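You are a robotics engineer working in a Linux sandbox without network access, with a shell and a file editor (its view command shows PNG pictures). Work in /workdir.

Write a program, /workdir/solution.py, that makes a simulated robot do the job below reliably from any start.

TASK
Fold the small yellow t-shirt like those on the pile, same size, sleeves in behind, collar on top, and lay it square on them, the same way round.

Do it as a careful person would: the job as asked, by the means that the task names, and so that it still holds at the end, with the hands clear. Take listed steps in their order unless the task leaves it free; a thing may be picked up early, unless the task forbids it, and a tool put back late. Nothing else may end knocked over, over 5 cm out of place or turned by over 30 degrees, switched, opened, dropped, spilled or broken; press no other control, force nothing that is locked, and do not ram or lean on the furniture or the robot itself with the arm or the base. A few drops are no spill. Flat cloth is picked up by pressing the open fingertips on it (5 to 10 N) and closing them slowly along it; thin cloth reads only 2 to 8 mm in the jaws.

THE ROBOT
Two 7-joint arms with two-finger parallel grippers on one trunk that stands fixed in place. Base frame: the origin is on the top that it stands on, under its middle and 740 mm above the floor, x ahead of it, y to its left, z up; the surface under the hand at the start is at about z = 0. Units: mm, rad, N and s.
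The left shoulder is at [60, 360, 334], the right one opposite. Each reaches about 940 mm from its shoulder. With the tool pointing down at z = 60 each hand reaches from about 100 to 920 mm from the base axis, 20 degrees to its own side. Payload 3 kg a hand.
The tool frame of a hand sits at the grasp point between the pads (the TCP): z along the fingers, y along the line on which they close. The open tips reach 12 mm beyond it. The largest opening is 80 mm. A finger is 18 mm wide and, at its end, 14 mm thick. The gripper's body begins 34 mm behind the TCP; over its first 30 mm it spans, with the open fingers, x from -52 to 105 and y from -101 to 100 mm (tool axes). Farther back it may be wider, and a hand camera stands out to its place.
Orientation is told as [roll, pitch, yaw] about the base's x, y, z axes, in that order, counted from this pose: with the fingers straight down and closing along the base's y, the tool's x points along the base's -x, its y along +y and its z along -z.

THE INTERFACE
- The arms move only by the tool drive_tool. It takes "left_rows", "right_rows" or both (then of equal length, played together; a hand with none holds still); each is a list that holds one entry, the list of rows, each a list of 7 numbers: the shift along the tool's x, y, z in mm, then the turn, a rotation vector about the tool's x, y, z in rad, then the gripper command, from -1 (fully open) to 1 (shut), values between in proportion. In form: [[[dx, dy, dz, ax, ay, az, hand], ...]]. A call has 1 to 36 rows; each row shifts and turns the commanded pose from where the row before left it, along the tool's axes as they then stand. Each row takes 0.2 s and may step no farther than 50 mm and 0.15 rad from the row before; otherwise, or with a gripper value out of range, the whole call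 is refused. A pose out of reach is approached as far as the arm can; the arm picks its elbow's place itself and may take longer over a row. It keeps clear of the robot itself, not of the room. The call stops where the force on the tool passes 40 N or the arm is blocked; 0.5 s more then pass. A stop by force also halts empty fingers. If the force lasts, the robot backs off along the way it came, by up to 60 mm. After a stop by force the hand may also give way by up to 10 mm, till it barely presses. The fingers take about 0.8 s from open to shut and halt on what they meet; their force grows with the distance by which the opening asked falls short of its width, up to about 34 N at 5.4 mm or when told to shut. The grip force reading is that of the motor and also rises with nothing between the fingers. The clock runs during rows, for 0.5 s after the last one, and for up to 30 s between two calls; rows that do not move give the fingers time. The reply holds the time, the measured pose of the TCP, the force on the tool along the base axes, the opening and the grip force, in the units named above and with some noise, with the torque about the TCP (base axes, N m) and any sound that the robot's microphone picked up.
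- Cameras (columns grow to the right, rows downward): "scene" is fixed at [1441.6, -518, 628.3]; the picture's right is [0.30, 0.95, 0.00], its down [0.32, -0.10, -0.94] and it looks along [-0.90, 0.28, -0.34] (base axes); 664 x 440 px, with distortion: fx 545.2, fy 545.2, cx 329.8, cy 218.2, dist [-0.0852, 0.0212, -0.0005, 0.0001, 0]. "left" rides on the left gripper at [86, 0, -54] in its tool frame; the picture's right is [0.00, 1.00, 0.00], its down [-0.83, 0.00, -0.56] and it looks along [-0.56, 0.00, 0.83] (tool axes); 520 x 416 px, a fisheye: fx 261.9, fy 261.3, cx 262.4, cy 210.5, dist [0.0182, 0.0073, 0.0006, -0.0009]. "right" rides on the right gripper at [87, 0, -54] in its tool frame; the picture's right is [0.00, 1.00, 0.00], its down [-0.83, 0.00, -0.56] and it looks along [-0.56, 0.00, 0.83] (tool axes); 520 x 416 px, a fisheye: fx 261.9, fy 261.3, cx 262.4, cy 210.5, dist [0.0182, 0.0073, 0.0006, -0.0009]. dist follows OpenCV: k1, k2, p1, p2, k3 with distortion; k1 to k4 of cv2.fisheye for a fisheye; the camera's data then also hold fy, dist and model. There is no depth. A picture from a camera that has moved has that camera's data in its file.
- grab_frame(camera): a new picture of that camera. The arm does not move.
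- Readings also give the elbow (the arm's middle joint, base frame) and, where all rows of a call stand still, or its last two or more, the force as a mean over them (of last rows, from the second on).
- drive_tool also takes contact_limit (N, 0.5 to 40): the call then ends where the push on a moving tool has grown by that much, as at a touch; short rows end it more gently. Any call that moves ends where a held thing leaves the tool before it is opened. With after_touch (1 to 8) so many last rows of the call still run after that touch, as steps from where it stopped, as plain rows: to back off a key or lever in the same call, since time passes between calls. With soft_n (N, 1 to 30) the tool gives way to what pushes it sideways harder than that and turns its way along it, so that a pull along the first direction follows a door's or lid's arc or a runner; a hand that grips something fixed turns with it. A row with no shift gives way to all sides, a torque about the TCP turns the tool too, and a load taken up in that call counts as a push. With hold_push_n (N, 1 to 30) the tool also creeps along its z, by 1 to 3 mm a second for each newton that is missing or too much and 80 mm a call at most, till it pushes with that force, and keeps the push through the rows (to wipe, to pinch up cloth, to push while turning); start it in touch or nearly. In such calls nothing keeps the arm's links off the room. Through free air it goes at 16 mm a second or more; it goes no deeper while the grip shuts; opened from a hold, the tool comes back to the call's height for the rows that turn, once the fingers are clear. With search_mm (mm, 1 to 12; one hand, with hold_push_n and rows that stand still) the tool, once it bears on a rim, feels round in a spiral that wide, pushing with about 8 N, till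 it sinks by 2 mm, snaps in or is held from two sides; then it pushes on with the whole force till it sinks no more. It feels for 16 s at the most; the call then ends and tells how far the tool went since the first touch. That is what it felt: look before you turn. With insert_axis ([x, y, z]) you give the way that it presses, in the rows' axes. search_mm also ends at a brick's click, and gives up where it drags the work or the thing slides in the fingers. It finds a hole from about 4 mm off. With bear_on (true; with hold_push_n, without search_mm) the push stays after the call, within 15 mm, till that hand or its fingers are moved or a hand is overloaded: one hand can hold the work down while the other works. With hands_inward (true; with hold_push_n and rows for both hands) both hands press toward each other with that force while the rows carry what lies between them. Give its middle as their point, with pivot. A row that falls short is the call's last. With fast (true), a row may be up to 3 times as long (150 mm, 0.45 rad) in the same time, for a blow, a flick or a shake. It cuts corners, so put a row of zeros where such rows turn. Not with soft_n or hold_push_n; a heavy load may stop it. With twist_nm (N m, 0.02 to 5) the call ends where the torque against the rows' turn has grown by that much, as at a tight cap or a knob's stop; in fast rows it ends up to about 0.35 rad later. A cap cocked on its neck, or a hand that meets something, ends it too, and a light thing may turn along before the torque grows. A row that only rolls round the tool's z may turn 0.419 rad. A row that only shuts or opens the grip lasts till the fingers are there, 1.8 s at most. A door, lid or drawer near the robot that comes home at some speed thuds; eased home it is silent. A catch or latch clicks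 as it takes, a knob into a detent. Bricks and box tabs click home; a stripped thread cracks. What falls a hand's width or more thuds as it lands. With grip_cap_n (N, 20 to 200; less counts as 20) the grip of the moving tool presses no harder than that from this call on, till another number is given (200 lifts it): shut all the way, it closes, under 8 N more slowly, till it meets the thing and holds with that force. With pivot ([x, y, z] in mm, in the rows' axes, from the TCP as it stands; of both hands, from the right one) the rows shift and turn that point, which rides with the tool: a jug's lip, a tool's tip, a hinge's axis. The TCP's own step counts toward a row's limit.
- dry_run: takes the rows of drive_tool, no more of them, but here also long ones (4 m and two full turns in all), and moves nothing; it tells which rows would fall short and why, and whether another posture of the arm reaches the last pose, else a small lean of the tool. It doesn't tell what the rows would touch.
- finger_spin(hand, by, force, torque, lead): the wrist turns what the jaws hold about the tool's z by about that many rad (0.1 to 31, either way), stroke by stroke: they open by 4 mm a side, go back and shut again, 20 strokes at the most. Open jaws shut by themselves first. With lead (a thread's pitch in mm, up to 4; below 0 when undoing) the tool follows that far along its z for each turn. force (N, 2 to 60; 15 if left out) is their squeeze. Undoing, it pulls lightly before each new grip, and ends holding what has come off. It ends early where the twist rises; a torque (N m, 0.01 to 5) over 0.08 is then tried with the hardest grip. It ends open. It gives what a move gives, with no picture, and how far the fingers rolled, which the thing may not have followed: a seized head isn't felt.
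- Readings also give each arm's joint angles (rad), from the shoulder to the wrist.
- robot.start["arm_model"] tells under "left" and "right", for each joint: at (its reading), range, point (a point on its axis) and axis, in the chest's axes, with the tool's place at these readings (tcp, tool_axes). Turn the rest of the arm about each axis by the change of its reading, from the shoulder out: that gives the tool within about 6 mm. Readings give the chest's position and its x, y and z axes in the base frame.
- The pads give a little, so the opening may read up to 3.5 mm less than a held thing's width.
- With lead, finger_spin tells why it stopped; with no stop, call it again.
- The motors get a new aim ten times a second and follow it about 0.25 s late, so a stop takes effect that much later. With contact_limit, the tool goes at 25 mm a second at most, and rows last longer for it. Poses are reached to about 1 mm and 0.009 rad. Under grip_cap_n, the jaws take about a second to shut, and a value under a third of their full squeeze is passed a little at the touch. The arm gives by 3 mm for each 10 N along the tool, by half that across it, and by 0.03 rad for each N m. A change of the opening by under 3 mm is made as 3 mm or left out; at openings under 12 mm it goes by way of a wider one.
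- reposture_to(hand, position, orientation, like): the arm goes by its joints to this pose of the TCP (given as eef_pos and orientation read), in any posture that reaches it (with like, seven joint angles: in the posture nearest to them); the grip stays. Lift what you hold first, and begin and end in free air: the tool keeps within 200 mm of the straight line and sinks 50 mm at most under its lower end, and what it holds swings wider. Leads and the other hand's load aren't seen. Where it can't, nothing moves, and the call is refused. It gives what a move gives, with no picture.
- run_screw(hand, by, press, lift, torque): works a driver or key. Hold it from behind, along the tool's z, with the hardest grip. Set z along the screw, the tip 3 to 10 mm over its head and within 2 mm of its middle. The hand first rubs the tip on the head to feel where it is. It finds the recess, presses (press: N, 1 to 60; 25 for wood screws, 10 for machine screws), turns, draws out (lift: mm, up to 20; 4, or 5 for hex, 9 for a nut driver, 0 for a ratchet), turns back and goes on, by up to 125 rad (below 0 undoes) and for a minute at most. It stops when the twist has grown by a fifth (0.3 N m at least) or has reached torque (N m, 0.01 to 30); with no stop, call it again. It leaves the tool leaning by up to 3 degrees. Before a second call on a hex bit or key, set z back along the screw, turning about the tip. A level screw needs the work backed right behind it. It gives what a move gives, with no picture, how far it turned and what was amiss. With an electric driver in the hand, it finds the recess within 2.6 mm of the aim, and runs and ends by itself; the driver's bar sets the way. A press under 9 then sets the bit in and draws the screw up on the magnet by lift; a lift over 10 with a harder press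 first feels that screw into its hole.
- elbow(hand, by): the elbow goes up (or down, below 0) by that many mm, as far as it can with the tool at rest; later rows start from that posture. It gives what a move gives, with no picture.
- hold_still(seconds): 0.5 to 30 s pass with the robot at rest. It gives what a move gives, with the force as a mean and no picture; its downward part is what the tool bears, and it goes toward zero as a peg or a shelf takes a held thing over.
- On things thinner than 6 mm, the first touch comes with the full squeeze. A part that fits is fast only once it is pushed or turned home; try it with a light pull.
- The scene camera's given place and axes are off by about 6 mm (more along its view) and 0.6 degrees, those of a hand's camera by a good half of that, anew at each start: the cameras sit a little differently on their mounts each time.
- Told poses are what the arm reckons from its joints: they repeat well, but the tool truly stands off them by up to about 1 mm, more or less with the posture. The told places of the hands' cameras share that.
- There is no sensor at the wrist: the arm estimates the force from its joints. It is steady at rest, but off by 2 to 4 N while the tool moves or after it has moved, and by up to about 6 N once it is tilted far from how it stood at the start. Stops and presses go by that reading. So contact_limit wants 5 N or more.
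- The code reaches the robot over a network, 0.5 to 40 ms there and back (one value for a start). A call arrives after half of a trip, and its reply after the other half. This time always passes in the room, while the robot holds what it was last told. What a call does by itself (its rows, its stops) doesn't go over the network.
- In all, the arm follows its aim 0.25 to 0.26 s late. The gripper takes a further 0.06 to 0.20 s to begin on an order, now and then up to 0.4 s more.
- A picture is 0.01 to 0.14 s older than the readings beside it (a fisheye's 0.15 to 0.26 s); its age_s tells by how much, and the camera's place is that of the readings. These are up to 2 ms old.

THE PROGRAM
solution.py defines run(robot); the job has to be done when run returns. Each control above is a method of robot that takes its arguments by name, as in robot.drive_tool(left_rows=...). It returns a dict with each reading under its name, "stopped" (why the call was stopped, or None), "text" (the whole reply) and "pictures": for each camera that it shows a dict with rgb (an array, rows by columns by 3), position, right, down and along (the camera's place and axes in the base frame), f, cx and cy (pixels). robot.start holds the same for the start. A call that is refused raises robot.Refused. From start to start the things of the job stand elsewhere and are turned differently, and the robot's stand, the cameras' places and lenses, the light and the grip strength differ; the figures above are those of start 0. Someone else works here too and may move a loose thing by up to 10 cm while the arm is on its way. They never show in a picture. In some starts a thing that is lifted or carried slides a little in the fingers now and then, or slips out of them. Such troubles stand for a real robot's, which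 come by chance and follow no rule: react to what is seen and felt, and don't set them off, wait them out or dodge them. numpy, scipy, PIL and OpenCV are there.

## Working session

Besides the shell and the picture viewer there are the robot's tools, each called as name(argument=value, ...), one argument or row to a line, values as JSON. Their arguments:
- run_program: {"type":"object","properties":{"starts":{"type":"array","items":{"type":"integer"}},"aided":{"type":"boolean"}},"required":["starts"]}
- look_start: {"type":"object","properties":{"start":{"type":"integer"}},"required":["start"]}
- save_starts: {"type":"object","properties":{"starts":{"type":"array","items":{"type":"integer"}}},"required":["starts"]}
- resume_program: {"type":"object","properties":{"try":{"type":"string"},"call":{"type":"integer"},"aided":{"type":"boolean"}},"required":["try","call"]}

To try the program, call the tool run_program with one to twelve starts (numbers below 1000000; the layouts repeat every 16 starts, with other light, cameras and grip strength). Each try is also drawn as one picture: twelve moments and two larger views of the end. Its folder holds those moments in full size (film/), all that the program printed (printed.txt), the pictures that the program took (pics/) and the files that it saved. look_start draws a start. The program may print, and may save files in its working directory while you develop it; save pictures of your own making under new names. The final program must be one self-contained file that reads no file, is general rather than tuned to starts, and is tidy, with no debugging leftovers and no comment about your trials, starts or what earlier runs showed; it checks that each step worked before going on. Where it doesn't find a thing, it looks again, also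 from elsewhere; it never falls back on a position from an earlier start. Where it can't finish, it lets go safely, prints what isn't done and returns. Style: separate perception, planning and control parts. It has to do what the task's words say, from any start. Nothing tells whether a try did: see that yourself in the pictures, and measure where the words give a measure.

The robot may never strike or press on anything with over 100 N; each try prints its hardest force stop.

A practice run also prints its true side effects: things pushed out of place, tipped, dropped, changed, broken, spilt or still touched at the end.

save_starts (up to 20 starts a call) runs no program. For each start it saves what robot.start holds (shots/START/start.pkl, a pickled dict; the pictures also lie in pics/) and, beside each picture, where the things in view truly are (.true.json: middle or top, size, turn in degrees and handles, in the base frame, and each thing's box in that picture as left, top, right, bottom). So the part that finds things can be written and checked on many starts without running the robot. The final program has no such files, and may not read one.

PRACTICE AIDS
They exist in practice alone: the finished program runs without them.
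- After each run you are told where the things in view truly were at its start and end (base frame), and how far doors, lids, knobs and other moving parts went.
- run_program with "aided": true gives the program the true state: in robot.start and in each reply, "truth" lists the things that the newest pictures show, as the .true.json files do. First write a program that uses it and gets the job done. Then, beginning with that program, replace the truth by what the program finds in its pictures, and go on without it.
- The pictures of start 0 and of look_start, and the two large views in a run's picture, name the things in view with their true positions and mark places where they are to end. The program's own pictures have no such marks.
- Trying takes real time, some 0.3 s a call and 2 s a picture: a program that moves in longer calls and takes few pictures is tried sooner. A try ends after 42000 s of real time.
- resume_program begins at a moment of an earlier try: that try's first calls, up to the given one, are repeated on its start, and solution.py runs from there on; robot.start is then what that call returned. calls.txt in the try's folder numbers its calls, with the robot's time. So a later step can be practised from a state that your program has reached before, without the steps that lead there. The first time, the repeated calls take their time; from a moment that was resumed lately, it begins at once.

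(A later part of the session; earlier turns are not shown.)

```bash
cd /workdir; for s in 8 15 0 2 12 4; do echo "=== $s"; cut -c1-230 runs/015_start$s/log.txt; done; python3 dev/views.py 015 0.7 1 5
```

```text
=== 8
   truth [[405, -182, 3], [346, -200, 2], [331, -128, 1], [372, -316, 2]] neck [300, -220, 2] open 0.22 top 65.0
p0 [ 386. -330.] 19.79898987322333
shut #8 t=15.7 real=122 r: [367, -312, 24] F[-1.5, -0.5, 5.7] w1.6
   truth [[416, -501, 3], [364, -367, 1], [297, -292, 1], [393, -563, 1]] neck [370, -355, 10] open 0.22 top 157.0
p1 [ 294. -278.] [254. 113.  14. 302. 108.]
shut #16 t=38.3 real=443 l: [372, -374, 25] F[0.5, 0.0, 2.8] w2.2
   !! #17 stopped in row 18 (right hand): the force on the tool passed its limit at 49 N (the readings are from after the stop); t [452.4, -176.1, 365.6] [450.0, -518.7, 366.2]
diag #17 t=42.5 real=520 l: [452, -176, 366] F[-2.1, -3.8, 0.1] w0.0 r: [450, -519, 366] F[-0.3, -0.9, -1.3] w1.4
   truth [[460, -395, 27], [480, -341, 10], [339, -512, 3], [526, -531, -3]] neck [527, -484, -3] open 0.24 top 91.0
shut #25 t=62.0 real=747 r: [350, -505, 16] F[4.2, -2.0, 5.9] w4.2
side f0=-0.1 [np.float64(0.6), np.float64(-0.1)] #28 t=66.8 real=821 l: [430, -165, 439] F[0.3, -0.4, -0.3] w0.0 r: [432, -468, 494] F[-1.7, -0.6, 0.7] w4.0
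   truth [[482, -383, 10], [374, -434, 169], [431, -477, 491], [426, -499, 36]] neck [450, -516, 253] open 0.13 top 494.0
   truth [[559, -383, -37], [375, -469, 2], [153, -475, 176], [528, -507, 6]] neck [277, -550, 15] open 0.43 top 186.0
   truth [[559, -384, -37], [375, -469, 2], [129, -448, 51], [528, -507, 7]] neck [276, -547, 13] open 0.45 top 69.0
   !! short #40 {'right': ([488.0, -496.0, 34.0], [487.0, -496.0, 44.0], [-0.3, 0.4, 0.0, 2.5, -0.0, 0.2, -1.9]), 'left': ([539.0, -390.0, 34.0], [538.0, -390.0, 52.0], [0.9, 1.6, 0.3, 0.5, 0.1, 0.5, -0.9])}
       ['left hand out of reach, approached as far as the arm can: row 9 (row 9: the arm is stretched; short by 8.0 mm and 0.087 rad)', "left joints allow a turn about the tool's z of: [2.793, -3.142]", "right joints allow a turn 
shut #43 t=109.1 real=1350 r: [488, -496, 19] F[-1.4, -1.6, 5.7] w6.8 l: [538, -388, 50] F[0.7, -0.1, 0.2] w0.0
side f0=0.9 [np.float64(-0.6), np.float64(-1.0)] #46 t=115.2 real=1422 l: [431, -166, 440] F[1.1, -0.7, -0.5] w0.0 r: [427, -472, 494] F[-0.1, -0.8, -0.9] w4.0
   truth [[490, -493, 409], [496, -406, 188], [393, -499, 72], [466, -485, 478]] neck [456, -485, 242] open 0.13 top 502.0
   truth [[209, -470, 80], [332, -364, 34], [427, -523, 12], [175, -477, 145]] neck [298, -460, 21] open 0.26 top 191.0
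   truth [[249, -480, 12], [338, -357, 31], [437, -523, 10], [288, -477, 27]] neck [313, -453, 18] open 0.25 top 68.0
   refused left [ 328.64957967 -375.26388895  150.        ] it found no way there; nothing moved
   travel failed, moving
   !! short #57 {'left': ([329.0, -375.0, 150.0], [334.0, -312.0, 166.0], [0.7, 0.8, 0.7, 1.5, -0.5, 0.9, -0.0])}
       ['left hand out of reach, approached as far as the arm can: row 18 (row 18: the arm would meet the other arm; short by 18.0 mm and 0.052 rad)', "left joints allow a turn about the tool's z of: [3.84, -2.618]", 'stops so far
shut #61 t=155.9 real=1761 r: [413, -489, 16] F[-1.6, -0.6, 4.5] w7.6 l: [328, -377, 20] F[0.9, -0.4, 5.1] w3.6
   !! short #62 {'left': ([430.0, -165.0, 440.0], [328.0, -374.0, 93.0], [0.8, 1.0, 0.6, 1.4, -0.6, 0.6, 0.1]), 'right': ([430.0, -450.0, 495.0], [414.0, -487.0, 111.0], [0.6, 0.0, -1.0, 2.8, 0.1, 0.4, -2.0])}
       ['left hand out of reach, approached as far as the arm can: row 3 (row 3: the arm would meet the other arm; short by 41.0 mm and 0.087 rad)', 'right hand out of reach, approached as far as the arm can: row 3 (row 3: the arm
   !! short #63 {'right': ([430.0, -460.0, 495.0], [425.0, -460.0, 480.0], [0.4, -0.6, -0.4, 2.2, -0.3, 1.5, -1.6])}
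       ["right joints allow a turn about the tool's z of: [4.014, -2.967]", 'stops so far: 1, the hardest at 49 N']
side f0=-2.2 [np.float64(11.6)] #63 t=160.5 real=1825 l: [335, -379, 117] F[8.7, -5.0, 31.1] w4.0 r: [425, -460, 480] F[-8.9, 4.4, -33.9] w2.2
   truth [[342, -476, 2], [336, -367, 120], [453, -455, 418], [434, -512, 68]] neck [475, -458, 311] open 0.12 top 477.0
   !! short #65 {'left': ([150.0, -165.0, 65.0], [150.0, -166.0, 65.0], [0.7, 0.5, 0.6, 2.2, -0.6, 0.5, 0.4]), 'right': ([160.0, -460.0, 180.0], [172.0, -458.0, 188.0], [0.2, -0.3, -0.9, 2.8, -0.2, 1.6, -1.8])}
       ["left joints allow a turn about the tool's z of: [4.363, -2.618]", "right joints allow a turn about the tool's z of: [4.014, -2.269]", 'stops so far: 1, the hardest at 49 N']
   truth [[352, -130, 2], [151, -155, 71], [177, -437, 126], [436, -430, 6]] neck [208, -502, 47] open 0.59 top 190.0
   truth [[352, -130, 2], [163, -147, 33], [194, -425, 5], [436, -430, 6]] neck [190, -505, 3] open 0.64 top 38.0
shut #80 t=204.6 real=2120 r: [395, -425, 16] F[0.1, 0.1, 2.2] w3.6 l: [338, -146, 16] F[-0.4, -1.2, 4.6] w6.8
side f0=3.0 [np.float64(-1.0), np.float64(-0.9)] #83 t=209.4 real=2180 l: [429, -165, 439] F[1.0, -1.3, -0.3] w3.4 r: [428, -466, 495] F[0.4, 0.8, -1.5] w3.6
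   truth [[429, -151, 423], [409, -204, 197], [387, -423, 72], [444, -478, 465]] neck [394, -533, 288] open 0.17 top 499.0
   truth [[149, -151, 49], [342, -212, 2], [471, -449, 1], [154, -468, 147]] neck [229, -526, 6] open 0.6 top 187.0
   truth [[228, -151, 10], [343, -213, 2], [471, -449, 1], [273, -462, 9]] neck [234, -531, 2] open 0.56 top 50.0
near -30.43929599492817 u [ 0.23475703 -0.97205408]
shut #98 t=255.4 real=2540 r: [431, -446, 15] F[-0.7, -0.4, 2.2] w3.6 l: [332, -232, 16] F[-1.3, 0.0, 3.7] w7.4
   truth [[233, -154, 12], [338, -222, 2], [361, -464, 16], [287, -462, 9]] neck [250, -534, 2] open 0.45 top 51.0
strip 403.88988227625015 203.68713508833488
shut #108 t=292.6 real=2811 r: [244, -171, 18] F[0.0, -3.0, 8.7] w7.6
   truth [[285, -500, 36], [277, -313, 48], [361, -462, 16], [288, -460, 7]] neck [251, -534, 2] open 0.26 top 68.0
   truth [[285, -514, 18], [273, -305, 42], [361, -461, 16], [287, -459, 8]] neck [251, -534, 2] open 0.27 top 62.0
   refused left [ 265.58781497 -317.69866336  150.        ] it found no way there; nothing moved
   travel failed, moving
   !! short #117 {'left': ([266.0, -318.0, 150.0], [268.0, -306.0, 155.0], [0.6, 0.9, 0.9, 1.5, -0.8, 1.1, -1.3])}
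       ['left hand out of reach, approached as far as the arm can: row 23 (row 23: the arm would meet the other arm; short by 12.0 mm and 0.052 rad)', "left joints allow a turn about the tool's z of: [2.443, -0.175]", 'stops so fa
shut #120 t=323.4 real=3092 l: [266, -318, 24] F[1.0, -1.6, 3.2] w8.0
   refused left [ 269.44559531 -283.73851429  150.        ] it found no way there; nothing moved
   ~ elbow left t 326.2 [0.7, 0.8, 0.7, 1.6, -0.6, 1.0, -1.4]
   truth [[355, -316, 74], [311, -263, 341], [412, -294, 81], [349, -293, 44]] neck [329, -338, 2] open 0.14 top 341.0
   truth [[324, 67, 76], [261, 92, 341], [262, 117, 54], [316, 23, 43]] neck [351, 2, 2] open 0.18 top 344.0
laid #131 t=339.9 real=3351 l: [341, 152, 67] F[-0.5, 0.0, 0.0] w4.0 r: [380, -660, 380] F[0.5, -0.1, -0.1] w36.0
   truth [[284, 48, 46], [355, 164, 71], [207, 82, 42], [308, 8, 37]] neck [347, 17, 8] open 0.27 top 91.0
=== 15
   truth [[352, 239, 3], [291, 234, 2], [291, 308, 1], [291, 115, 2]] neck [241, 224, 2] open 0.22 top 65.0
p0 [300. 106.] 12.727922061357855
shut #8 t=13.1 real=83 r: [290, 123, 24] F[0.3, -0.1, 3.3] w0.0
   truth [[352, 234, 2], [290, 230, 2], [292, 307, 1], [287, 101, 5]] neck [239, 219, 3] open 0.23 top 63.0
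p1 [258. 332.] [136. 107.  42. 233. 115.]
shut #17 t=38.3 real=314 l: [253, 192, 24] F[-0.8, 1.0, 4.9] w7.0
diag #21 t=52.0 real=532 l: [218, 60, 108] F[2.1, 2.0, 0.7] w4.5 r: [220, -380, 110] F[0.0, -1.5, 2.5] w0.0
   truth [[307, 37, 1], [315, -14, 2], [367, -36, 1], [327, 64, 6]] neck [333, 38, 16] open 0.18 top 116.0
shut #29 t=68.2 real=838 r: [357, -26, 18] F[-1.2, -0.8, 0.4] w2.4
   refused right [357.4 -26.3  90. ] it found no way there; nothing moved
   ~ elbow right t 70.1 [-0.2, 0.4, 0.9, 2.7, 0.1, -0.1, -1.0]
=== 0
   truth [[400, -99, 3], [341, -118, 2], [326, -46, 1], [368, -234, 2]] neck [295, -138, 2] open 0.22 top 65.0
p0 [ 378. -236.] 10.198039027185569
shut #8 t=15.7 real=133 r: [367, -224, 24] F[-0.7, -0.2, 4.6] w3.0
   truth [[418, -458, 3], [363, -338, 6], [314, -308, 1], [362, -545, 149]] neck [370, -377, 27] open 0.2 top 166.0
p1 [ 304. -300.] [195.  70.  13. 252. 101.]
shut #16 t=40.6 real=564 l: [358, -343, 24] F[0.1, 0.9, 2.0] w6.6
   !! #17 stopped in row 15 (right hand): the force on the tool passed its limit at 50 N (the readings are from after the stop); t [459.1, -143.1, 392.4] [464.7, -515.3, 388.3]
diag #17 t=44.3 real=645 l: [459, -143, 392] F[0.9, -0.6, -2.0] w4.6 r: [465, -515, 388] F[-0.7, -0.1, -0.6] w0.0
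   truth [[476, -77, 206], [468, -109, 348], [427, -89, 220], [524, -110, 86]] neck [472, -121, 346] open 0.12 top 404.0
   refused right [509.56733156 -84.30430138 150.        ] it found no way there; nothing moved
   travel failed, moving
   !! #22 stopped in row 11 (right hand): the force on the tool passed its limit at 47 N (the readings are from after the stop) (h [456.6, -136.8, 382.9] [447.9, -281.6, 360.0]
   !! #23 stopped in row 4 (right hand): the force on the tool passed its limit at 45 N (the readings are from after the stop) (ha [465.0, -122.5, 372.3] [453.9, -282.7, 355.3]
   refused right [ 469.01952215 -228.81474852  260.97160494] it found no way there; nothing moved
   ~ elbow right t 70.1 [1.4, -0.5, -1.3, 2.5, 0.0, 1.0, 0.1]
=== 2
   truth [[315, 50, 3], [265, 14, 2], [227, 77, 1], [327, -88, 2]] neck [227, -21, 2] open 0.22 top 65.0
p0 [338. -86.] 11.180339887498949
shut #8 t=15.8 real=160 r: [323, -76, 24] F[0.5, 1.5, 6.3] w5.0
   truth [[443, -482, 4], [369, -328, 11], [319, -308, 1], [363, -548, 143]] neck [394, -386, 2] open 0.23 top 169.0
p1 [ 308. -306.] [222.  65.  11. 248. 117.]
shut #18 t=40.4 real=548 l: [360, -342, 22] F[0.6, 1.0, 2.2] w6.6
   !! #19 stopped in row 15 (right hand): the held thing left the tool; the commanded pose is now the measured one [466.1, -120.3, 396.5] [472.0, -530.6, 397.2]
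diag #19 t=44.1 real=622 l: [466, -120, 396] F[-0.4, 0.6, -0.8] w6.2 r: [472, -531, 397] F[1.4, -0.4, 1.5] w0.0
   truth [[473, -46, 209], [463, -118, 386], [419, -78, 254], [553, -128, 68]] neck [487, -87, 318] open 0.12 top 414.0
   !! #26 stopped in row 6 (right hand): the force on the tool passed its limit at 40 N (the readings are from after the stop); th [466.3, -120.5, 396.7] [480.6, -51.1, 14.6]
shut #27 t=59.4 real=874 r: [479, -51, 14] F[-1.4, -1.1, 5.3] w0.0
   !! short #30 {'left': ([430.0, -165.0, 440.0], [463.0, -127.0, 433.0], [0.8, 0.2, 0.0, 1.6, 0.1, 1.3, 0.6]), 'right': ([430.0, -450.0, 495.0], [474.0, -90.0, 129.0], [0.6, 0.2, 0.0, 2.5, 0.3, 0.3, -1.3])}
       ['right hand out of reach, approached as far as the arm can: row 1 (row 1: the arm would meet the other arm; short by 16.0 mm and 0.07 rad)', "left joints allow a turn about the tool's z of: [1.92, 0.0]", "right joints allo
   !! short #31 {'right': ([430.0, -460.0, 495.0], [475.0, -90.0, 129.0], [0.6, 0.2, 0.0, 2.5, 0.3, 0.3, -1.3])}
       ['right hand out of reach, approached as far as the arm can: row 1 (row 1: the arm would meet the other arm; short by 24.0 mm and 0.07 rad)', "right joints allow a turn about the tool's z of: [0.0, -3.316]", 'the right wris
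   !! short #32 {'right': ([430.0, -470.0, 495.0], [475.0, -90.0, 129.0], [0.6, 0.2, 0.0, 2.5, 0.3, 0.3, -1.3])}
       ['right hand out of reach, approached as far as the arm can: row 1 (row 1: the arm would meet the other arm; short by 44.0 mm and 0.14 rad)', "right joints allow a turn about the tool's z of: [0.0, -3.316]", 'the right wris
side f0=3.3 [np.float64(-0.1), np.float64(-0.1)] #32 t=65.5 real=975 l: [463, -127, 433] F[2.6, -1.4, 5.5] w6.4 r: [475, -90, 129] F[0.9, 1.8, -0.1] w0.0
   truth [[544, -191, 262], [460, -126, 423], [426, -29, 373], [551, -85, 149]] neck [517, -110, 379] open 0.16 top 452.0
   !! short #34 {'left': ([166.0, -165.0, 74.0], [463.0, -127.0, 433.0], [0.8, 0.2, 0.0, 1.6, 0.1, 1.3, 0.6]), 'right': ([175.0, -470.0, 187.0], [475.0, -90.0, 129.0], [0.6, 0.2, 0.0, 2.5, 0.3, 0.3, -1.3])}
       ['left hand out of reach, approached as far as the arm can: row 1 (row 1: the arm would meet the other arm; short by 7.0 mm and 0.07 rad)', 'right hand out of reach, approached as far as the arm can: row 1 (row 1: the arm w
   truth [[544, -191, 262], [460, -126, 423], [426, -30, 373], [551, -85, 149]] neck [517, -110, 379] open 0.16 top 452.0
   !! short #36 {'left': ([162.0, -165.0, 40.0], [459.0, -127.0, 426.0], [0.8, 0.2, 0.0, 1.6, 0.1, 1.3, 0.6]), 'right': ([177.0, -470.0, 110.0], [457.0, -111.0, 128.0], [-0.7, 0.3, 1.1, 2.6, -0.1, 0.2, -1.0])}
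       ['left hand out of reach, approached as far as the arm can: row 1 (row 1: the arm would meet the other arm; short by 26.0 mm and 0.035 rad)', "left joints allow a turn about the tool's z of: [4.189, -1.396]", "right joints 
   !! short #37 {'left': ([503.0, -127.0, 355.0], [459.0, -126.0, 427.0], [0.8, 0.2, 0.0, 1.6, 0.1, 1.3, 0.6]), 'right': ([500.0, -111.0, 181.0], [457.0, -112.0, 128.0], [-0.3, 0.2, 0.8, 2.6, -0.3, 0.4, -0.8])}
       ['left hand out of reach, approached as far as the arm can: row 2 (row 2: the arm would meet the other arm; short by 0.0 mm and 0.07 rad)', "left joints allow a turn about the tool's z of: [0.175, -0.349]", "right joints al
   truth [[533, 43, -167], [525, 29, -21], [323, -93, 1], [501, -107, -106]] neck [426, -67, 3] open 0.27 top 57.0
   refused left [513.72346585  35.97040319 150.        ] it found no way there; nothing moved
   travel failed, moving
shut #47 t=94.1 real=1267 r: [476, -74, 20] F[0.2, 1.5, 3.8] w4.8 l: [520, 36, 19] F[8.3, -0.9, 3.1] w3.2
   !! #48 stopped in row 9 (right hand): the held thing left the tool; the commanded pose is now the measured one [471.8, -69.2, 272.0] [453.2, -272.9, 301.8]
side f0=-1.8 [np.float64(0.6), np.float64(0.9)] #50 t=99.0 real=1313 l: [472, -69, 272] F[1.1, 1.4, -2.6] w3.0 r: [430, -469, 495] F[0.6, 0.5, 1.0] w0.0
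   truth [[510, -25, 81], [479, -52, 208], [379, -95, 2], [573, -93, -47]] neck [456, -155, 2] open 0.18 top 270.0
   truth [[318, -116, 9], [186, -141, 25], [377, -102, 3], [450, -151, 5]] neck [396, -210, 2] open 0.31 top 65.0
   truth [[340, -102, 2], [210, -132, 15], [386, -101, 1], [456, -148, 2]] neck [398, -212, 2] open 0.31 top 70.0
   refused left [ 343.72054756 -122.17814476  150.        ] it found no way there; nothing moved
   travel failed, moving
   !! short #61 {'left': ([344.0, -122.0, 150.0], [350.0, -53.0, 178.0], [0.3, 0.1, 0.6, 2.4, -0.1, 0.6, -0.4])}
       ['left hand out of reach, approached as far as the arm can: row 13 (row 13: the arm would meet the other arm; short by 29.0 mm and 0.07 rad)', "left joints allow a turn about the tool's z of: [0.698, -0.524]", 'stops so far
   !! short #62 {'right': ([418.0, -165.0, 34.0], [418.0, -165.0, 130.0], [2.0, -0.6, -1.7, 2.6, -1.0, 0.7, -0.4]), 'left': ([344.0, -122.0, 34.0], [351.0, -53.0, 178.0], [0.3, 0.1, 0.6, 2.4, -0.1, 0.6, -0.4])}
       ['left hand out of reach, approached as far as the arm can: row 1 (row 1: the arm would meet the other arm; short by 37.0 mm and 0.0 rad)', "left joints allow a turn about the tool's z of: [0.698, -1.571]", "right joints al
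   refused right [ 417.7 -164.9  129.6] it found no way there; nothing moved
   ~ elbow right t 132.1 [2.1, -0.1, -1.6, 2.7, -0.2, 0.4, -1.0]
=== 12
   truth [[305, 46, 3], [255, 11, 2], [218, 74, 1], [316, -92, 2]] neck [217, -24, 2] open 0.22 top 65.0
p0 [320. -90.] 4.47213595499958
shut #8 t=14.7 real=142 r: [312, -80, 24] F[2.2, 2.3, 4.7] w3.0
   truth [[381, -493, 2], [338, -443, 2], [349, -314, 2], [435, -513, 5]] neck [279, -463, 1] open 0.24 top 167.0
p1 [ 346. -312.] [184. 131.   4. 220. 165.]
   refused left [ 342.6751629  -455.15273434  150.        ] it found no way there; nothing moved
   travel failed, moving
   !! #15 stopped in row 30 (left hand): the force on the tool passed its limit at 49 N (the readings are from after the stop) (ha [350.6, -414.5, 186.3] [359.7, -549.8, 167.2]
   !! #16 stopped in row 2 (right hand): the force on the tool passed its limit at 47 N (the readings are from after the stop) (ha [350.6, -419.3, 178.9] [358.7, -551.9, 165.6]
shut #20 t=46.8 real=559 l: [349, -431, 122] F[-1.1, 4.6, 2.4] w0.0
   !! short #21 {'left': ([250.0, -90.0, 137.0], [249.0, -90.0, 139.0], [2.0, 0.2, -0.8, 2.4, 0.3, 0.6, -0.6]), 'right': ([250.0, -530.0, 137.0], [248.0, -540.0, 131.0], [-0.6, -0.1, -0.2, 2.8, -0.1, 1.0, -0.7])}
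       ["left joints allow a turn about the tool's z of: [3.142, -3.142]", "right joints allow a turn about the tool's z of: [2.793, -2.967]", 'stops so far: 2, the hardest at 49 N']
diag #21 t=54.8 real=675 l: [249, -90, 139] F[0.0, 0.1, -1.0] w0.0 r: [248, -540, 131] F[-0.4, -0.3, 0.8] w2.7
   truth [[344, -508, 39], [385, -574, 8], [457, -490, 4], [371, -494, 31]] neck [316, -594, 9] open 0.23 top 64.0
shut #29 t=70.7 real=841 r: [443, -499, 16] F[0.1, -2.5, 6.2] w4.6
side f0=0.4 [np.float64(-0.1), np.float64(-0.1)] #32 t=75.2 real=911 l: [431, -166, 440] F[-0.3, 0.6, -0.2] w0.0 r: [427, -471, 494] F[2.3, 0.9, -2.5] w4.6
   truth [[381, -482, 27], [418, -562, 206], [429, -459, 478], [392, -501, 33]] neck [473, -470, 246] open 0.1 top 504.0
   truth [[508, -467, 5], [288, -518, 4], [155, -451, 172], [504, -516, 6]] neck [299, -451, 25] open 0.32 top 185.0
   truth [[508, -468, 5], [288, -518, 4], [153, -452, 35], [503, -516, 6]] neck [295, -451, 23] open 0.35 top 52.0
   refused left [ 489.57892789 -477.03681926  150.        ] it found no way there; nothing moved
   travel failed, moving
   !! #43 stopped in row 26 (right hand): the force on the tool passed its limit at 61 N (the readings are from after the stop) (h [487.2, -453.8, 161.6] [472.0, -501.5, 150.6]
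   !! short #44 {'right': ([472.0, -488.0, 34.0], [474.0, -503.0, 122.0], [-1.0, 0.1, 0.7, 2.6, -0.0, 0.5, -1.9]), 'left': ([490.0, -477.0, 34.0], [490.0, -457.0, 140.0], [0.9, 1.6, 0.6, 0.4, -0.5, 0.2, -0.7])}
       ['left hand out of reach, approached as far as the arm can: row 2 (row 2: the arm is stretched; short by 18.0 mm and 0.07 rad)', "left joints allow a turn about the tool's z of: [0.873, -1.396]", "right joints allow a turn 
shut #47 t=115.6 real=1379 r: [476, -508, 116] F[-0.1, -7.8, -0.1] w0.0 l: [493, -454, 134] F[-0.7, 8.9, 0.1] w0.0
   !! #48 stopped in row 3 (left hand): the force on the tool passed its limit at 41 N (the readings are from after the stop) (han [491.5, -442.5, 155.9] [474.3, -505.6, 113.1]
   refused right [ 474.3 -505.6  113.1] it found no way there; nothing moved
   ~ elbow right t 120.3 [-1.2, 0.2, 0.8, 2.6, -0.2, 0.4, -1.8]
   !! #50 stopped in row 3 (left hand): the force on the tool passed its limit at 50 N (the readings are from after the stop) (han [487.3, -448.0, 179.0] [469.3, -499.0, 157.0]
   !! #51 stopped in row 3 (left hand): the force on the tool passed its limit at 64 N (the readings are from after the stop) (han [483.9, -450.2, 211.1] [463.2, -499.2, 189.4]
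side f0=0.5 [np.float64(-14.5), np.float64(-4.2)] #51 t=122.2 real=1459 l: [484, -450, 211] F[-1.2, 2.4, 1.8] w0.0 r: [463, -499, 189] F[1.9, -1.3, -0.9] w0.0
   truth [[508, -468, 5], [288, -518, 4], [153, -451, 35], [503, -516, 6]] neck [295, -451, 23] open 0.35 top 52.0
   !! short #53 {'left': ([150.0, -165.0, 65.0], [150.0, -178.0, 82.0], [1.1, 0.4, 0.3, 2.3, -0.4, 0.4, 0.1]), 'right': ([160.0, -470.0, 180.0], [159.0, -470.0, 178.0], [-1.3, -0.2, 0.6, 2.8, 0.0, 1.5, -2.1])}
       ["left joints allow a turn about the tool's z of: [4.189, -2.793]", "right joints allow a turn about the tool's z of: [4.887, -1.571]", 'stops so far: 6, the hardest at 64 N']
   truth [[508, -468, 5], [288, -518, 4], [153, -452, 35], [503, -516, 6]] neck [295, -451, 23] open 0.35 top 52.0
   truth [[515, -469, 2], [298, -518, 4], [160, -454, 33], [510, -518, 5]] neck [307, -450, 21] open 0.35 top 48.0
   refused left [ 496.59797748 -478.07554776  150.        ] it found no way there; nothing moved
   travel failed, moving
   !! #62 stopped in row 26 (right hand): the force on the tool passed its limit at 46 N (the readings are from after the stop) (h [496.1, -453.5, 167.5] [480.3, -501.3, 149.1]
   !! short #63 {'right': ([479.0, -490.0, 34.0], [481.0, -499.0, 119.0], [-1.0, 0.1, 0.7, 2.6, -0.1, 0.5, -1.8]), 'left': ([497.0, -478.0, 34.0], [498.0, -456.0, 156.0], [0.9, 1.6, 0.6, 0.4, -0.6, 0.3, -0.6])}
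       ['left hand out of reach, approached as far as the arm can: row 1 (row 1: the arm is stretched; short by 28.0 mm and 0.087 rad)', "left joints allow a turn about the tool's z of: [0.524, -1.222]", "right joints allow a turn
shut #66 t=162.2 real=1696 r: [480, -500, 110] F[-3.4, -0.5, 1.4] w0.0 l: [497, -454, 142] F[0.4, 1.1, -2.0] w0.0
   !! short #67 {'left': ([430.0, -165.0, 440.0], [496.0, -451.0, 132.0], [1.0, 1.6, 0.3, 0.4, -0.2, 0.3, -0.7]), 'right': ([430.0, -450.0, 495.0], [480.0, -497.0, 97.0], [-1.8, 0.8, 1.3, 2.5, -1.2, 0.8, -1.1])}
       ['left hand out of reach, approached as far as the arm can: row 1 (row 1: the arm would meet the other arm; short by 22.0 mm and 0.035 rad)', "left joints allow a turn about the tool's z of: [0.524, -0.873]", "right joints 
   refused right [ 480.2 -496.7   97.4] it found no way there; nothing moved
   ~ elbow right t 166.2 [-1.3, 0.3, 0.9, 2.6, -0.5, 0.4, -1.5]
=== 4
   truth [[369, 98, 3], [315, 67, 2], [284, 134, 1], [367, -40, 2]] neck [274, 37, 2] open 0.22 top 65.0
p0 [378. -42.] 11.180339887498949
shut #8 t=15.8 real=181 r: [364, -30, 24] F[0.6, -0.1, 4.5] w4.5
   truth [[375, -487, 2], [335, -434, 2], [350, -302, 2], [432, -511, 2]] neck [296, -471, 2] open 0.25 top 165.0
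p1 [ 366. -302.] [185. 136.  16. 219. 183.]
shut #18 t=36.2 real=474 l: [354, -419, 21] F[-0.9, 1.3, 1.9] w3.8
   !! #19 stopped in row 24 (right hand): the held thing left the tool; the commanded pose is now the measured one [476.1, -114.7, 406.8] [478.3, -530.9, 408.0]
diag #19 t=41.6 real=581 l: [476, -115, 407] F[1.2, -0.4, -0.7] w3.7 r: [478, -531, 408] F[-0.2, -0.4, -1.6] w0.0
   truth [[486, -96, 26], [511, -90, 173], [497, -124, 294], [433, -94, 13]] neck [521, -66, 199] open 0.12 top 408.0
   refused right [ 485.56925305 -113.92644401  150.        ] it found no way there; nothing moved
   travel failed, moving
   refused right [ 485.56925305 -113.92644401  150.        ] it found no way there; nothing moved
   ~ elbow right t 52.5 [2.4, -0.4, -1.9, 2.5, 0.1, 0.3, -1.3]
```

View /workdir/tmp/a.png

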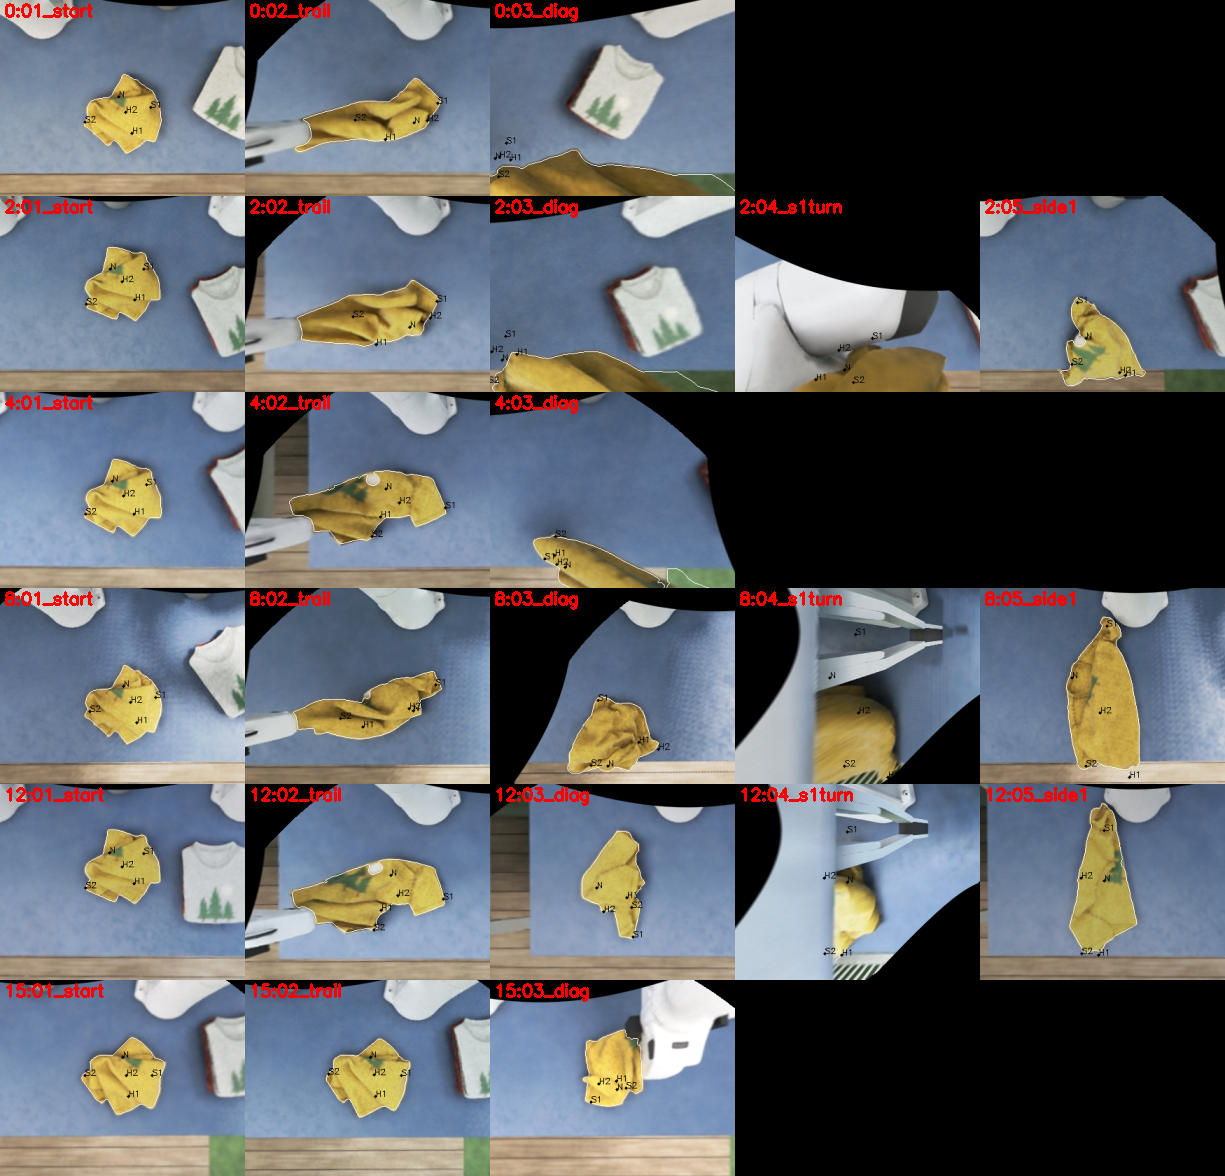

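View /workdir/runs/015_start0/film.png

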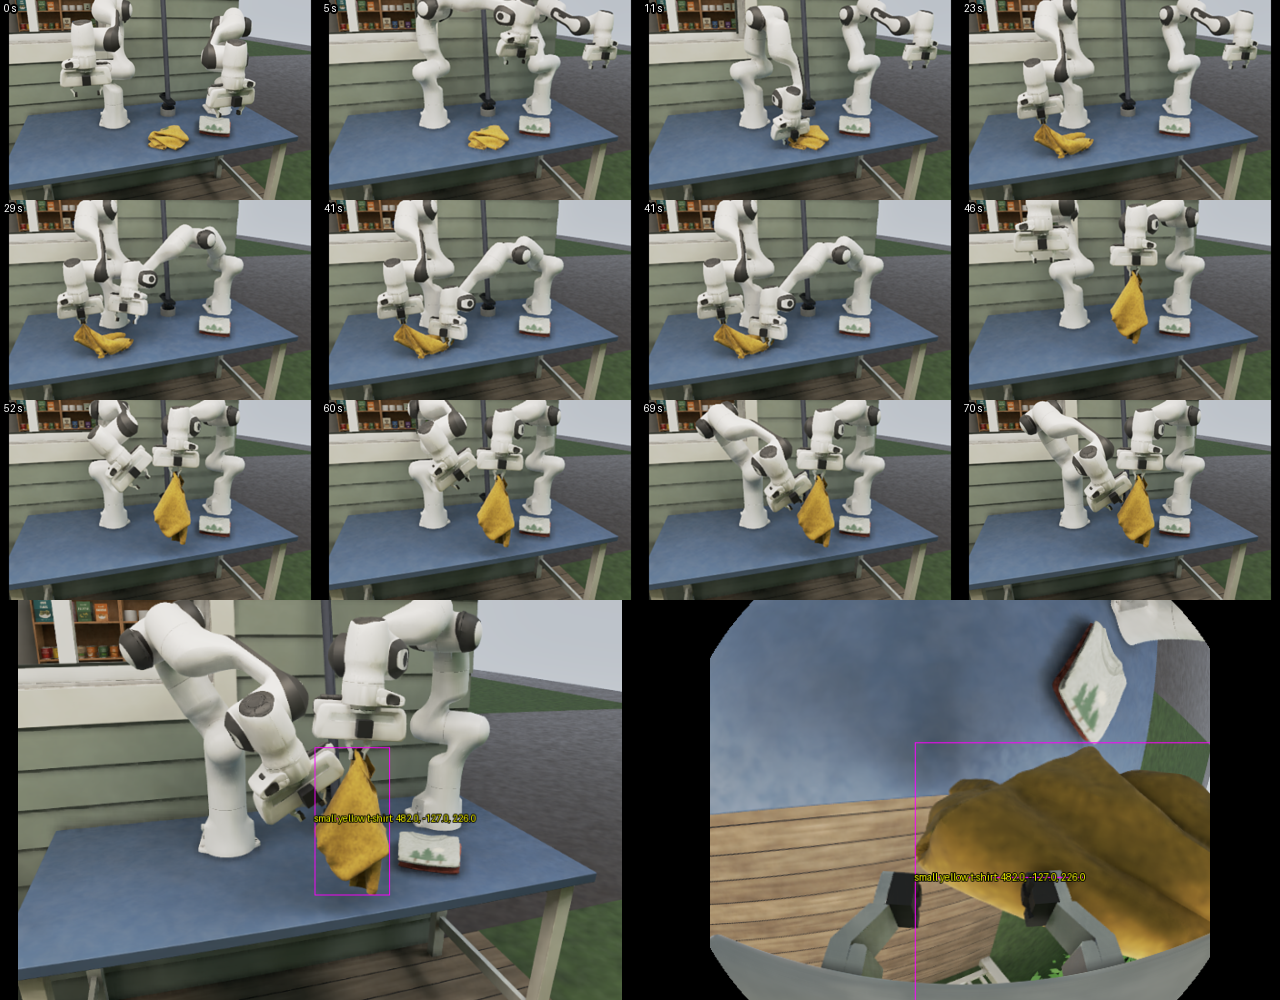

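```bash
cd /workdir && cat dev/fake.py dev/coll.py dev/build.py; ls runs runs/014*; cat shots/0/pics/000_left.json 2>/dev/null || ls shots/0
```

```text
# kinematic stand-in for the robot, to catch coding errors before a real try
import pickle, sys, os
exec(open('/workdir/solution.py').read())
exec(open('/workdir/dev/coll.py').read())
import builtins
class Fake:
    class Refused(Exception): pass
    def __init__(s, sid):
        s.start = pickle.load(open(f'/workdir/shots/{sid}/start.pkl', 'rb')); s.st = dict(s.start); s.sid = sid; s.n = 0
        s.cmd = {h: (np.array(s.st[h + '_eef_pos']), rpy(*s.st[h + '_orientation'])) for h in HANDS}
        s.ch = {h: Chain(s.start['arm_model'][h], np.array([0, 0, 334.])) for h in HANDS}
        s.q = {h: np.array(s.st[h + '_joint angles']) for h in HANDS}
    def out(s, tag, worst=None):
        s.n += 1; notes = []
        for h in HANDS:
            p, R = s.cmd[h]; x, f, pts, ax = s.ch[h].forward(s.q[h])
            s.st.update({h + '_eef_pos': p.round(1).tolist(), h + '_orientation': Rotation.from_matrix(R @ DOWN).as_euler('xyz').tolist(), h + '_joint angles': s.q[h].tolist(), h + '_elbow': pts[3].round().tolist()})
            if norm(x - p) > 10: notes.append('%s SHORT %d' % (h, norm(x - p)))
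            if np.minimum(s.q[h] - s.ch[h].range[:, 0], s.ch[h].range[:, 1] - s.q[h]).min() < 0.08 or abs(s.q[h][2]) > 1: notes.append('%s joints %s' % (h, s.q[h].round(2)))
        worst = worst or clearance(s.ch, s.q['left'], s.q['right'])
        if worst[0] < 45: notes.append('clear %d %s' % worst)
        if notes: builtins.print('call', s.n, tag, s.cmd['left'][0].round(), s.cmd['right'][0].round(), notes)
        return dict(s.st)
    def drive_tool(s, **kw):
        rows = {h: np.array(kw[h + '_rows'][0]) for h in HANDS if h + '_rows' in kw}; n = len(next(iter(rows.values()))); assert n <= 36
        worst = (999, ''); big = 3 if kw.get('fast') else 1
        for i in range(n):
            for h in rows:
                p, R = s.cmd[h]; r = rows[h][i]
                assert norm(r[:3]) <= 50 * big and norm(r[3:6]) <= .15 * big
                p, R = p + R @ r[:3], R @ Rotation.from_rotvec(r[3:6]).as_matrix()
                if 'contact_limit' in kw and p[2] < 15: p[2] = 15
                s.st[h + '_grip_width'] = max(4.0, 40 * (1 - r[6])); s.cmd[h] = p, R
                s.q[h] = s.ch[h].step(s.q[h], p, R)
            worst = min(worst, clearance(s.ch, s.q['left'], s.q['right']))
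        s.st['time_s'] = round(s.st['time_s'] + 0.5 + 0.2 * n, 1)
        s.st['stopped'] = 'as was asked' if 'contact_limit' in kw else None
        return s.out('drive', worst)
    def elbow(s, hand, by):
        q = s.q[hand].copy()
        for k in range(10):
            q[2] *= 0.6; q = s.ch[hand].step(q, *s.cmd[hand], held=[2])
        s.q[hand] = q; s.st['time_s'] += 1.5; s.st['stopped'] = None
        return s.out('elbow')
    def hold_still(s, **k): return s.out('still')
    def reposture_to(s, hand, position, orientation, like):
        s.cmd[hand] = np.array(position), rpy(*orientation); s.q[hand] = np.array(like); s.st['time_s'] += 2.5; s.st['stopped'] = None
        return s.out('reposture')
    def grab_frame(s, camera):
        import glob, json
        s.n += 1
        f = f'/workdir/shots/{s.sid}/pics/000_scene.png'
        d = json.load(open(f[:-3] + 'json'))
        for k in ('position', 'right', 'down', 'along', 'dist'): d[k] = np.array(d[k], float)
        d['rgb'] = cv2.imread(f)[:, :, ::-1].copy()
        return {'pictures': {camera: d}, 'truth': json.load(open(f'/workdir/shots/{s.sid}/pics/000_scene.true.json'))['things']}
os.chdir('/workdir/tmp'); open('log.txt', 'w').close()
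if len(sys.argv) > 2: exec(open(sys.argv[2]).read())
F = Fake(int(sys.argv[1])); F.start["truth"] = []; run(F); builtins.print('calls', F.n, 'time', F.st['time_s'])
def balls(C, hand, q):
    p, f, pts, ax = C.forward(np.array(q))
    S = SHOULDER[hand]
    def foot(i, j):   # point on axis i nearest to axis j
        A = np.array([ax[i], -ax[j]]).T; t = np.linalg.lstsq(A, pts[j] - pts[i], rcond=None)[0]; return pts[i] + t[0] * ax[i]
    up = foot(2, 3); el = foot(3, 2); fo = foot(4, 3); wr = foot(4, 5); j7 = foot(6, 5)
    out = []
    def seg(a, b, r, n, name): out.extend((a + (b - a) * t, r, name) for t in np.linspace(0, 1, n))
    seg(S * [1, 1, 0], S, 72, 7, 'base'); seg(S - 60 * ax[1], S + 60 * ax[1], 62, 3, 'shoulder'); seg(S, up, 62, 7, 'upper')
    seg(el - 45 * ax[3], el + 45 * ax[3], 60, 3, 'elbow'); seg(fo, wr, 60, 9, 'fore'); seg(wr - 20 * ax[5], wr + 70 * ax[5], 50, 2, 'wrist'); seg(wr, j7, 50, 2, 'wrist')
    seg(j7 - 35 * f[:, 2], p - 125 * f[:, 2], 48, 4, 'link7')
    seg(p - 68 * f[:, 2] - 72 * f[:, 1], p - 68 * f[:, 2] + 72 * f[:, 1], 34, 5, 'hand'); seg(p - 60 * f[:, 2] + 85 * f[:, 0], p - 60 * f[:, 2], 24, 3, 'cam'); seg(p, p - 30 * f[:, 2], 15, 2, 'finger')
    return np.array([o[0] for o in out]), np.array([o[1] for o in out]), [o[2] for o in out]
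def clearance(chain, ql, qr):
    a, ra, na = balls(chain['left'], 'left', ql); b, rb, nb = balls(chain['right'], 'right', qr)
    d = norm(a[:, None] - b[None]) - ra[:, None] - rb[None]; i, j = np.unravel_index(d.argmin(), d.shape)
    res = [(d[i, j], 'L' + na[i] + '-R' + nb[j])]
    for P, r, n, t in ((a, ra, na, 'L'), (b, rb, nb, 'R')):
        m = np.array([k in ('wrist', 'link7', 'hand', 'cam', 'finger') for k in n]); o = np.array([k in ('base', 'shoulder') for k in n])
        d = norm(P[m][:, None] - P[o][None]) - r[m][:, None] - r[o][None]; res.append((d.min(), t + 'own'))
        res.append(((norm(P[:, :2] - [-15, 0]) - r - np.where(P[:, 2] < 150, 45, 20)).min(), t + 'pole'))
    return min(res)
import sys, json, pickle
model = json.dumps(pickle.load(open('/workdir/shots/0/start.pkl', 'rb'))['arm_model'])
open('/workdir/solution.py', 'w').write(''.join(open(f).read() for f in sys.argv[1:]).replace('MODELHERE', model))
compile(open('/workdir/solution.py').read(), 's', 'exec')
runs:
002_start0
003_start0
004_start1
004_start2
004_start3
004_start4
004_start5
004_start6
004_start7
004_start8
005_start0
005_start10
005_start11
005_start12
005_start13
005_start14
005_start15
005_start9
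006_start0
007_start0
007_start10
007_start12
007_start2
007_start7
007_start9
008_start1
008_start11
008_start15
008_start6
009_start1
009_start11
009_start13
009_start15
009_start4
009_start6
010_start13
011_start13
012_start15
013_start13
014_start0
014_start15
014_start2
014_start3
014_start6
014_start8
015_start0
015_start12
015_start15
015_start2
015_start4
015_start8

runs/014_start0:
calls.txt
film.png
log.txt
printed.txt
solution.py
v01_start.png
v02_trail1.png
v03_trail2.png
v04_diag.png
v05_turn.png
v06_foldA.png

runs/014_start15:
calls.txt
film.png
log.txt
printed.txt
solution.py
v01_start.png
v02_trail1.png
v03_trail2.png
v04_diag.png
v05_turn.png
v06_foldA.png

runs/014_start2:
calls.txt
film.png
log.txt
printed.txt
solution.py
v01_start.png
v02_trail1.png
v03_trail2.png
v04_diag.png
v05_turn.png
v06_foldA.png

runs/014_start3:
calls.txt
film.png
log.txt
printed.txt
solution.py
v01_start.png
v02_trail1.png
v03_trail2.png
v04_diag.png
v05_turn.png
v06_foldA.png

runs/014_start6:
calls.txt
film.png
log.txt
printed.txt
solution.py
v01_start.png
v02_trail1.png
v03_trail2.png
v04_diag.png
v05_turn.png
v06_foldA.png

runs/014_start8:
calls.txt
film.png
log.txt
printed.txt
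solution.py
v01_start.png
v02_trail1.png
v03_trail2.png
v04_diag.png
v05_turn.png
v06_foldA.png
{"position": [568.2, 23.9, 314.9], "right": [0.0002, 1.0, -0.0009], "down": [0.8275, 0.0003, 0.5615], "along": [0.5615, -0.0008, -0.8275], "f": 261.9, "cx": 262.4, "cy": 210.5, "fy": 261.3, "dist": [0.0182, 0.0073, 0.0006, -0.0009], "model": "fisheye", "age_s": 0.184}
```

```bash
cd /workdir && python3 dev/views.py 014 0.62 1 9
```

```text
(no output)
```

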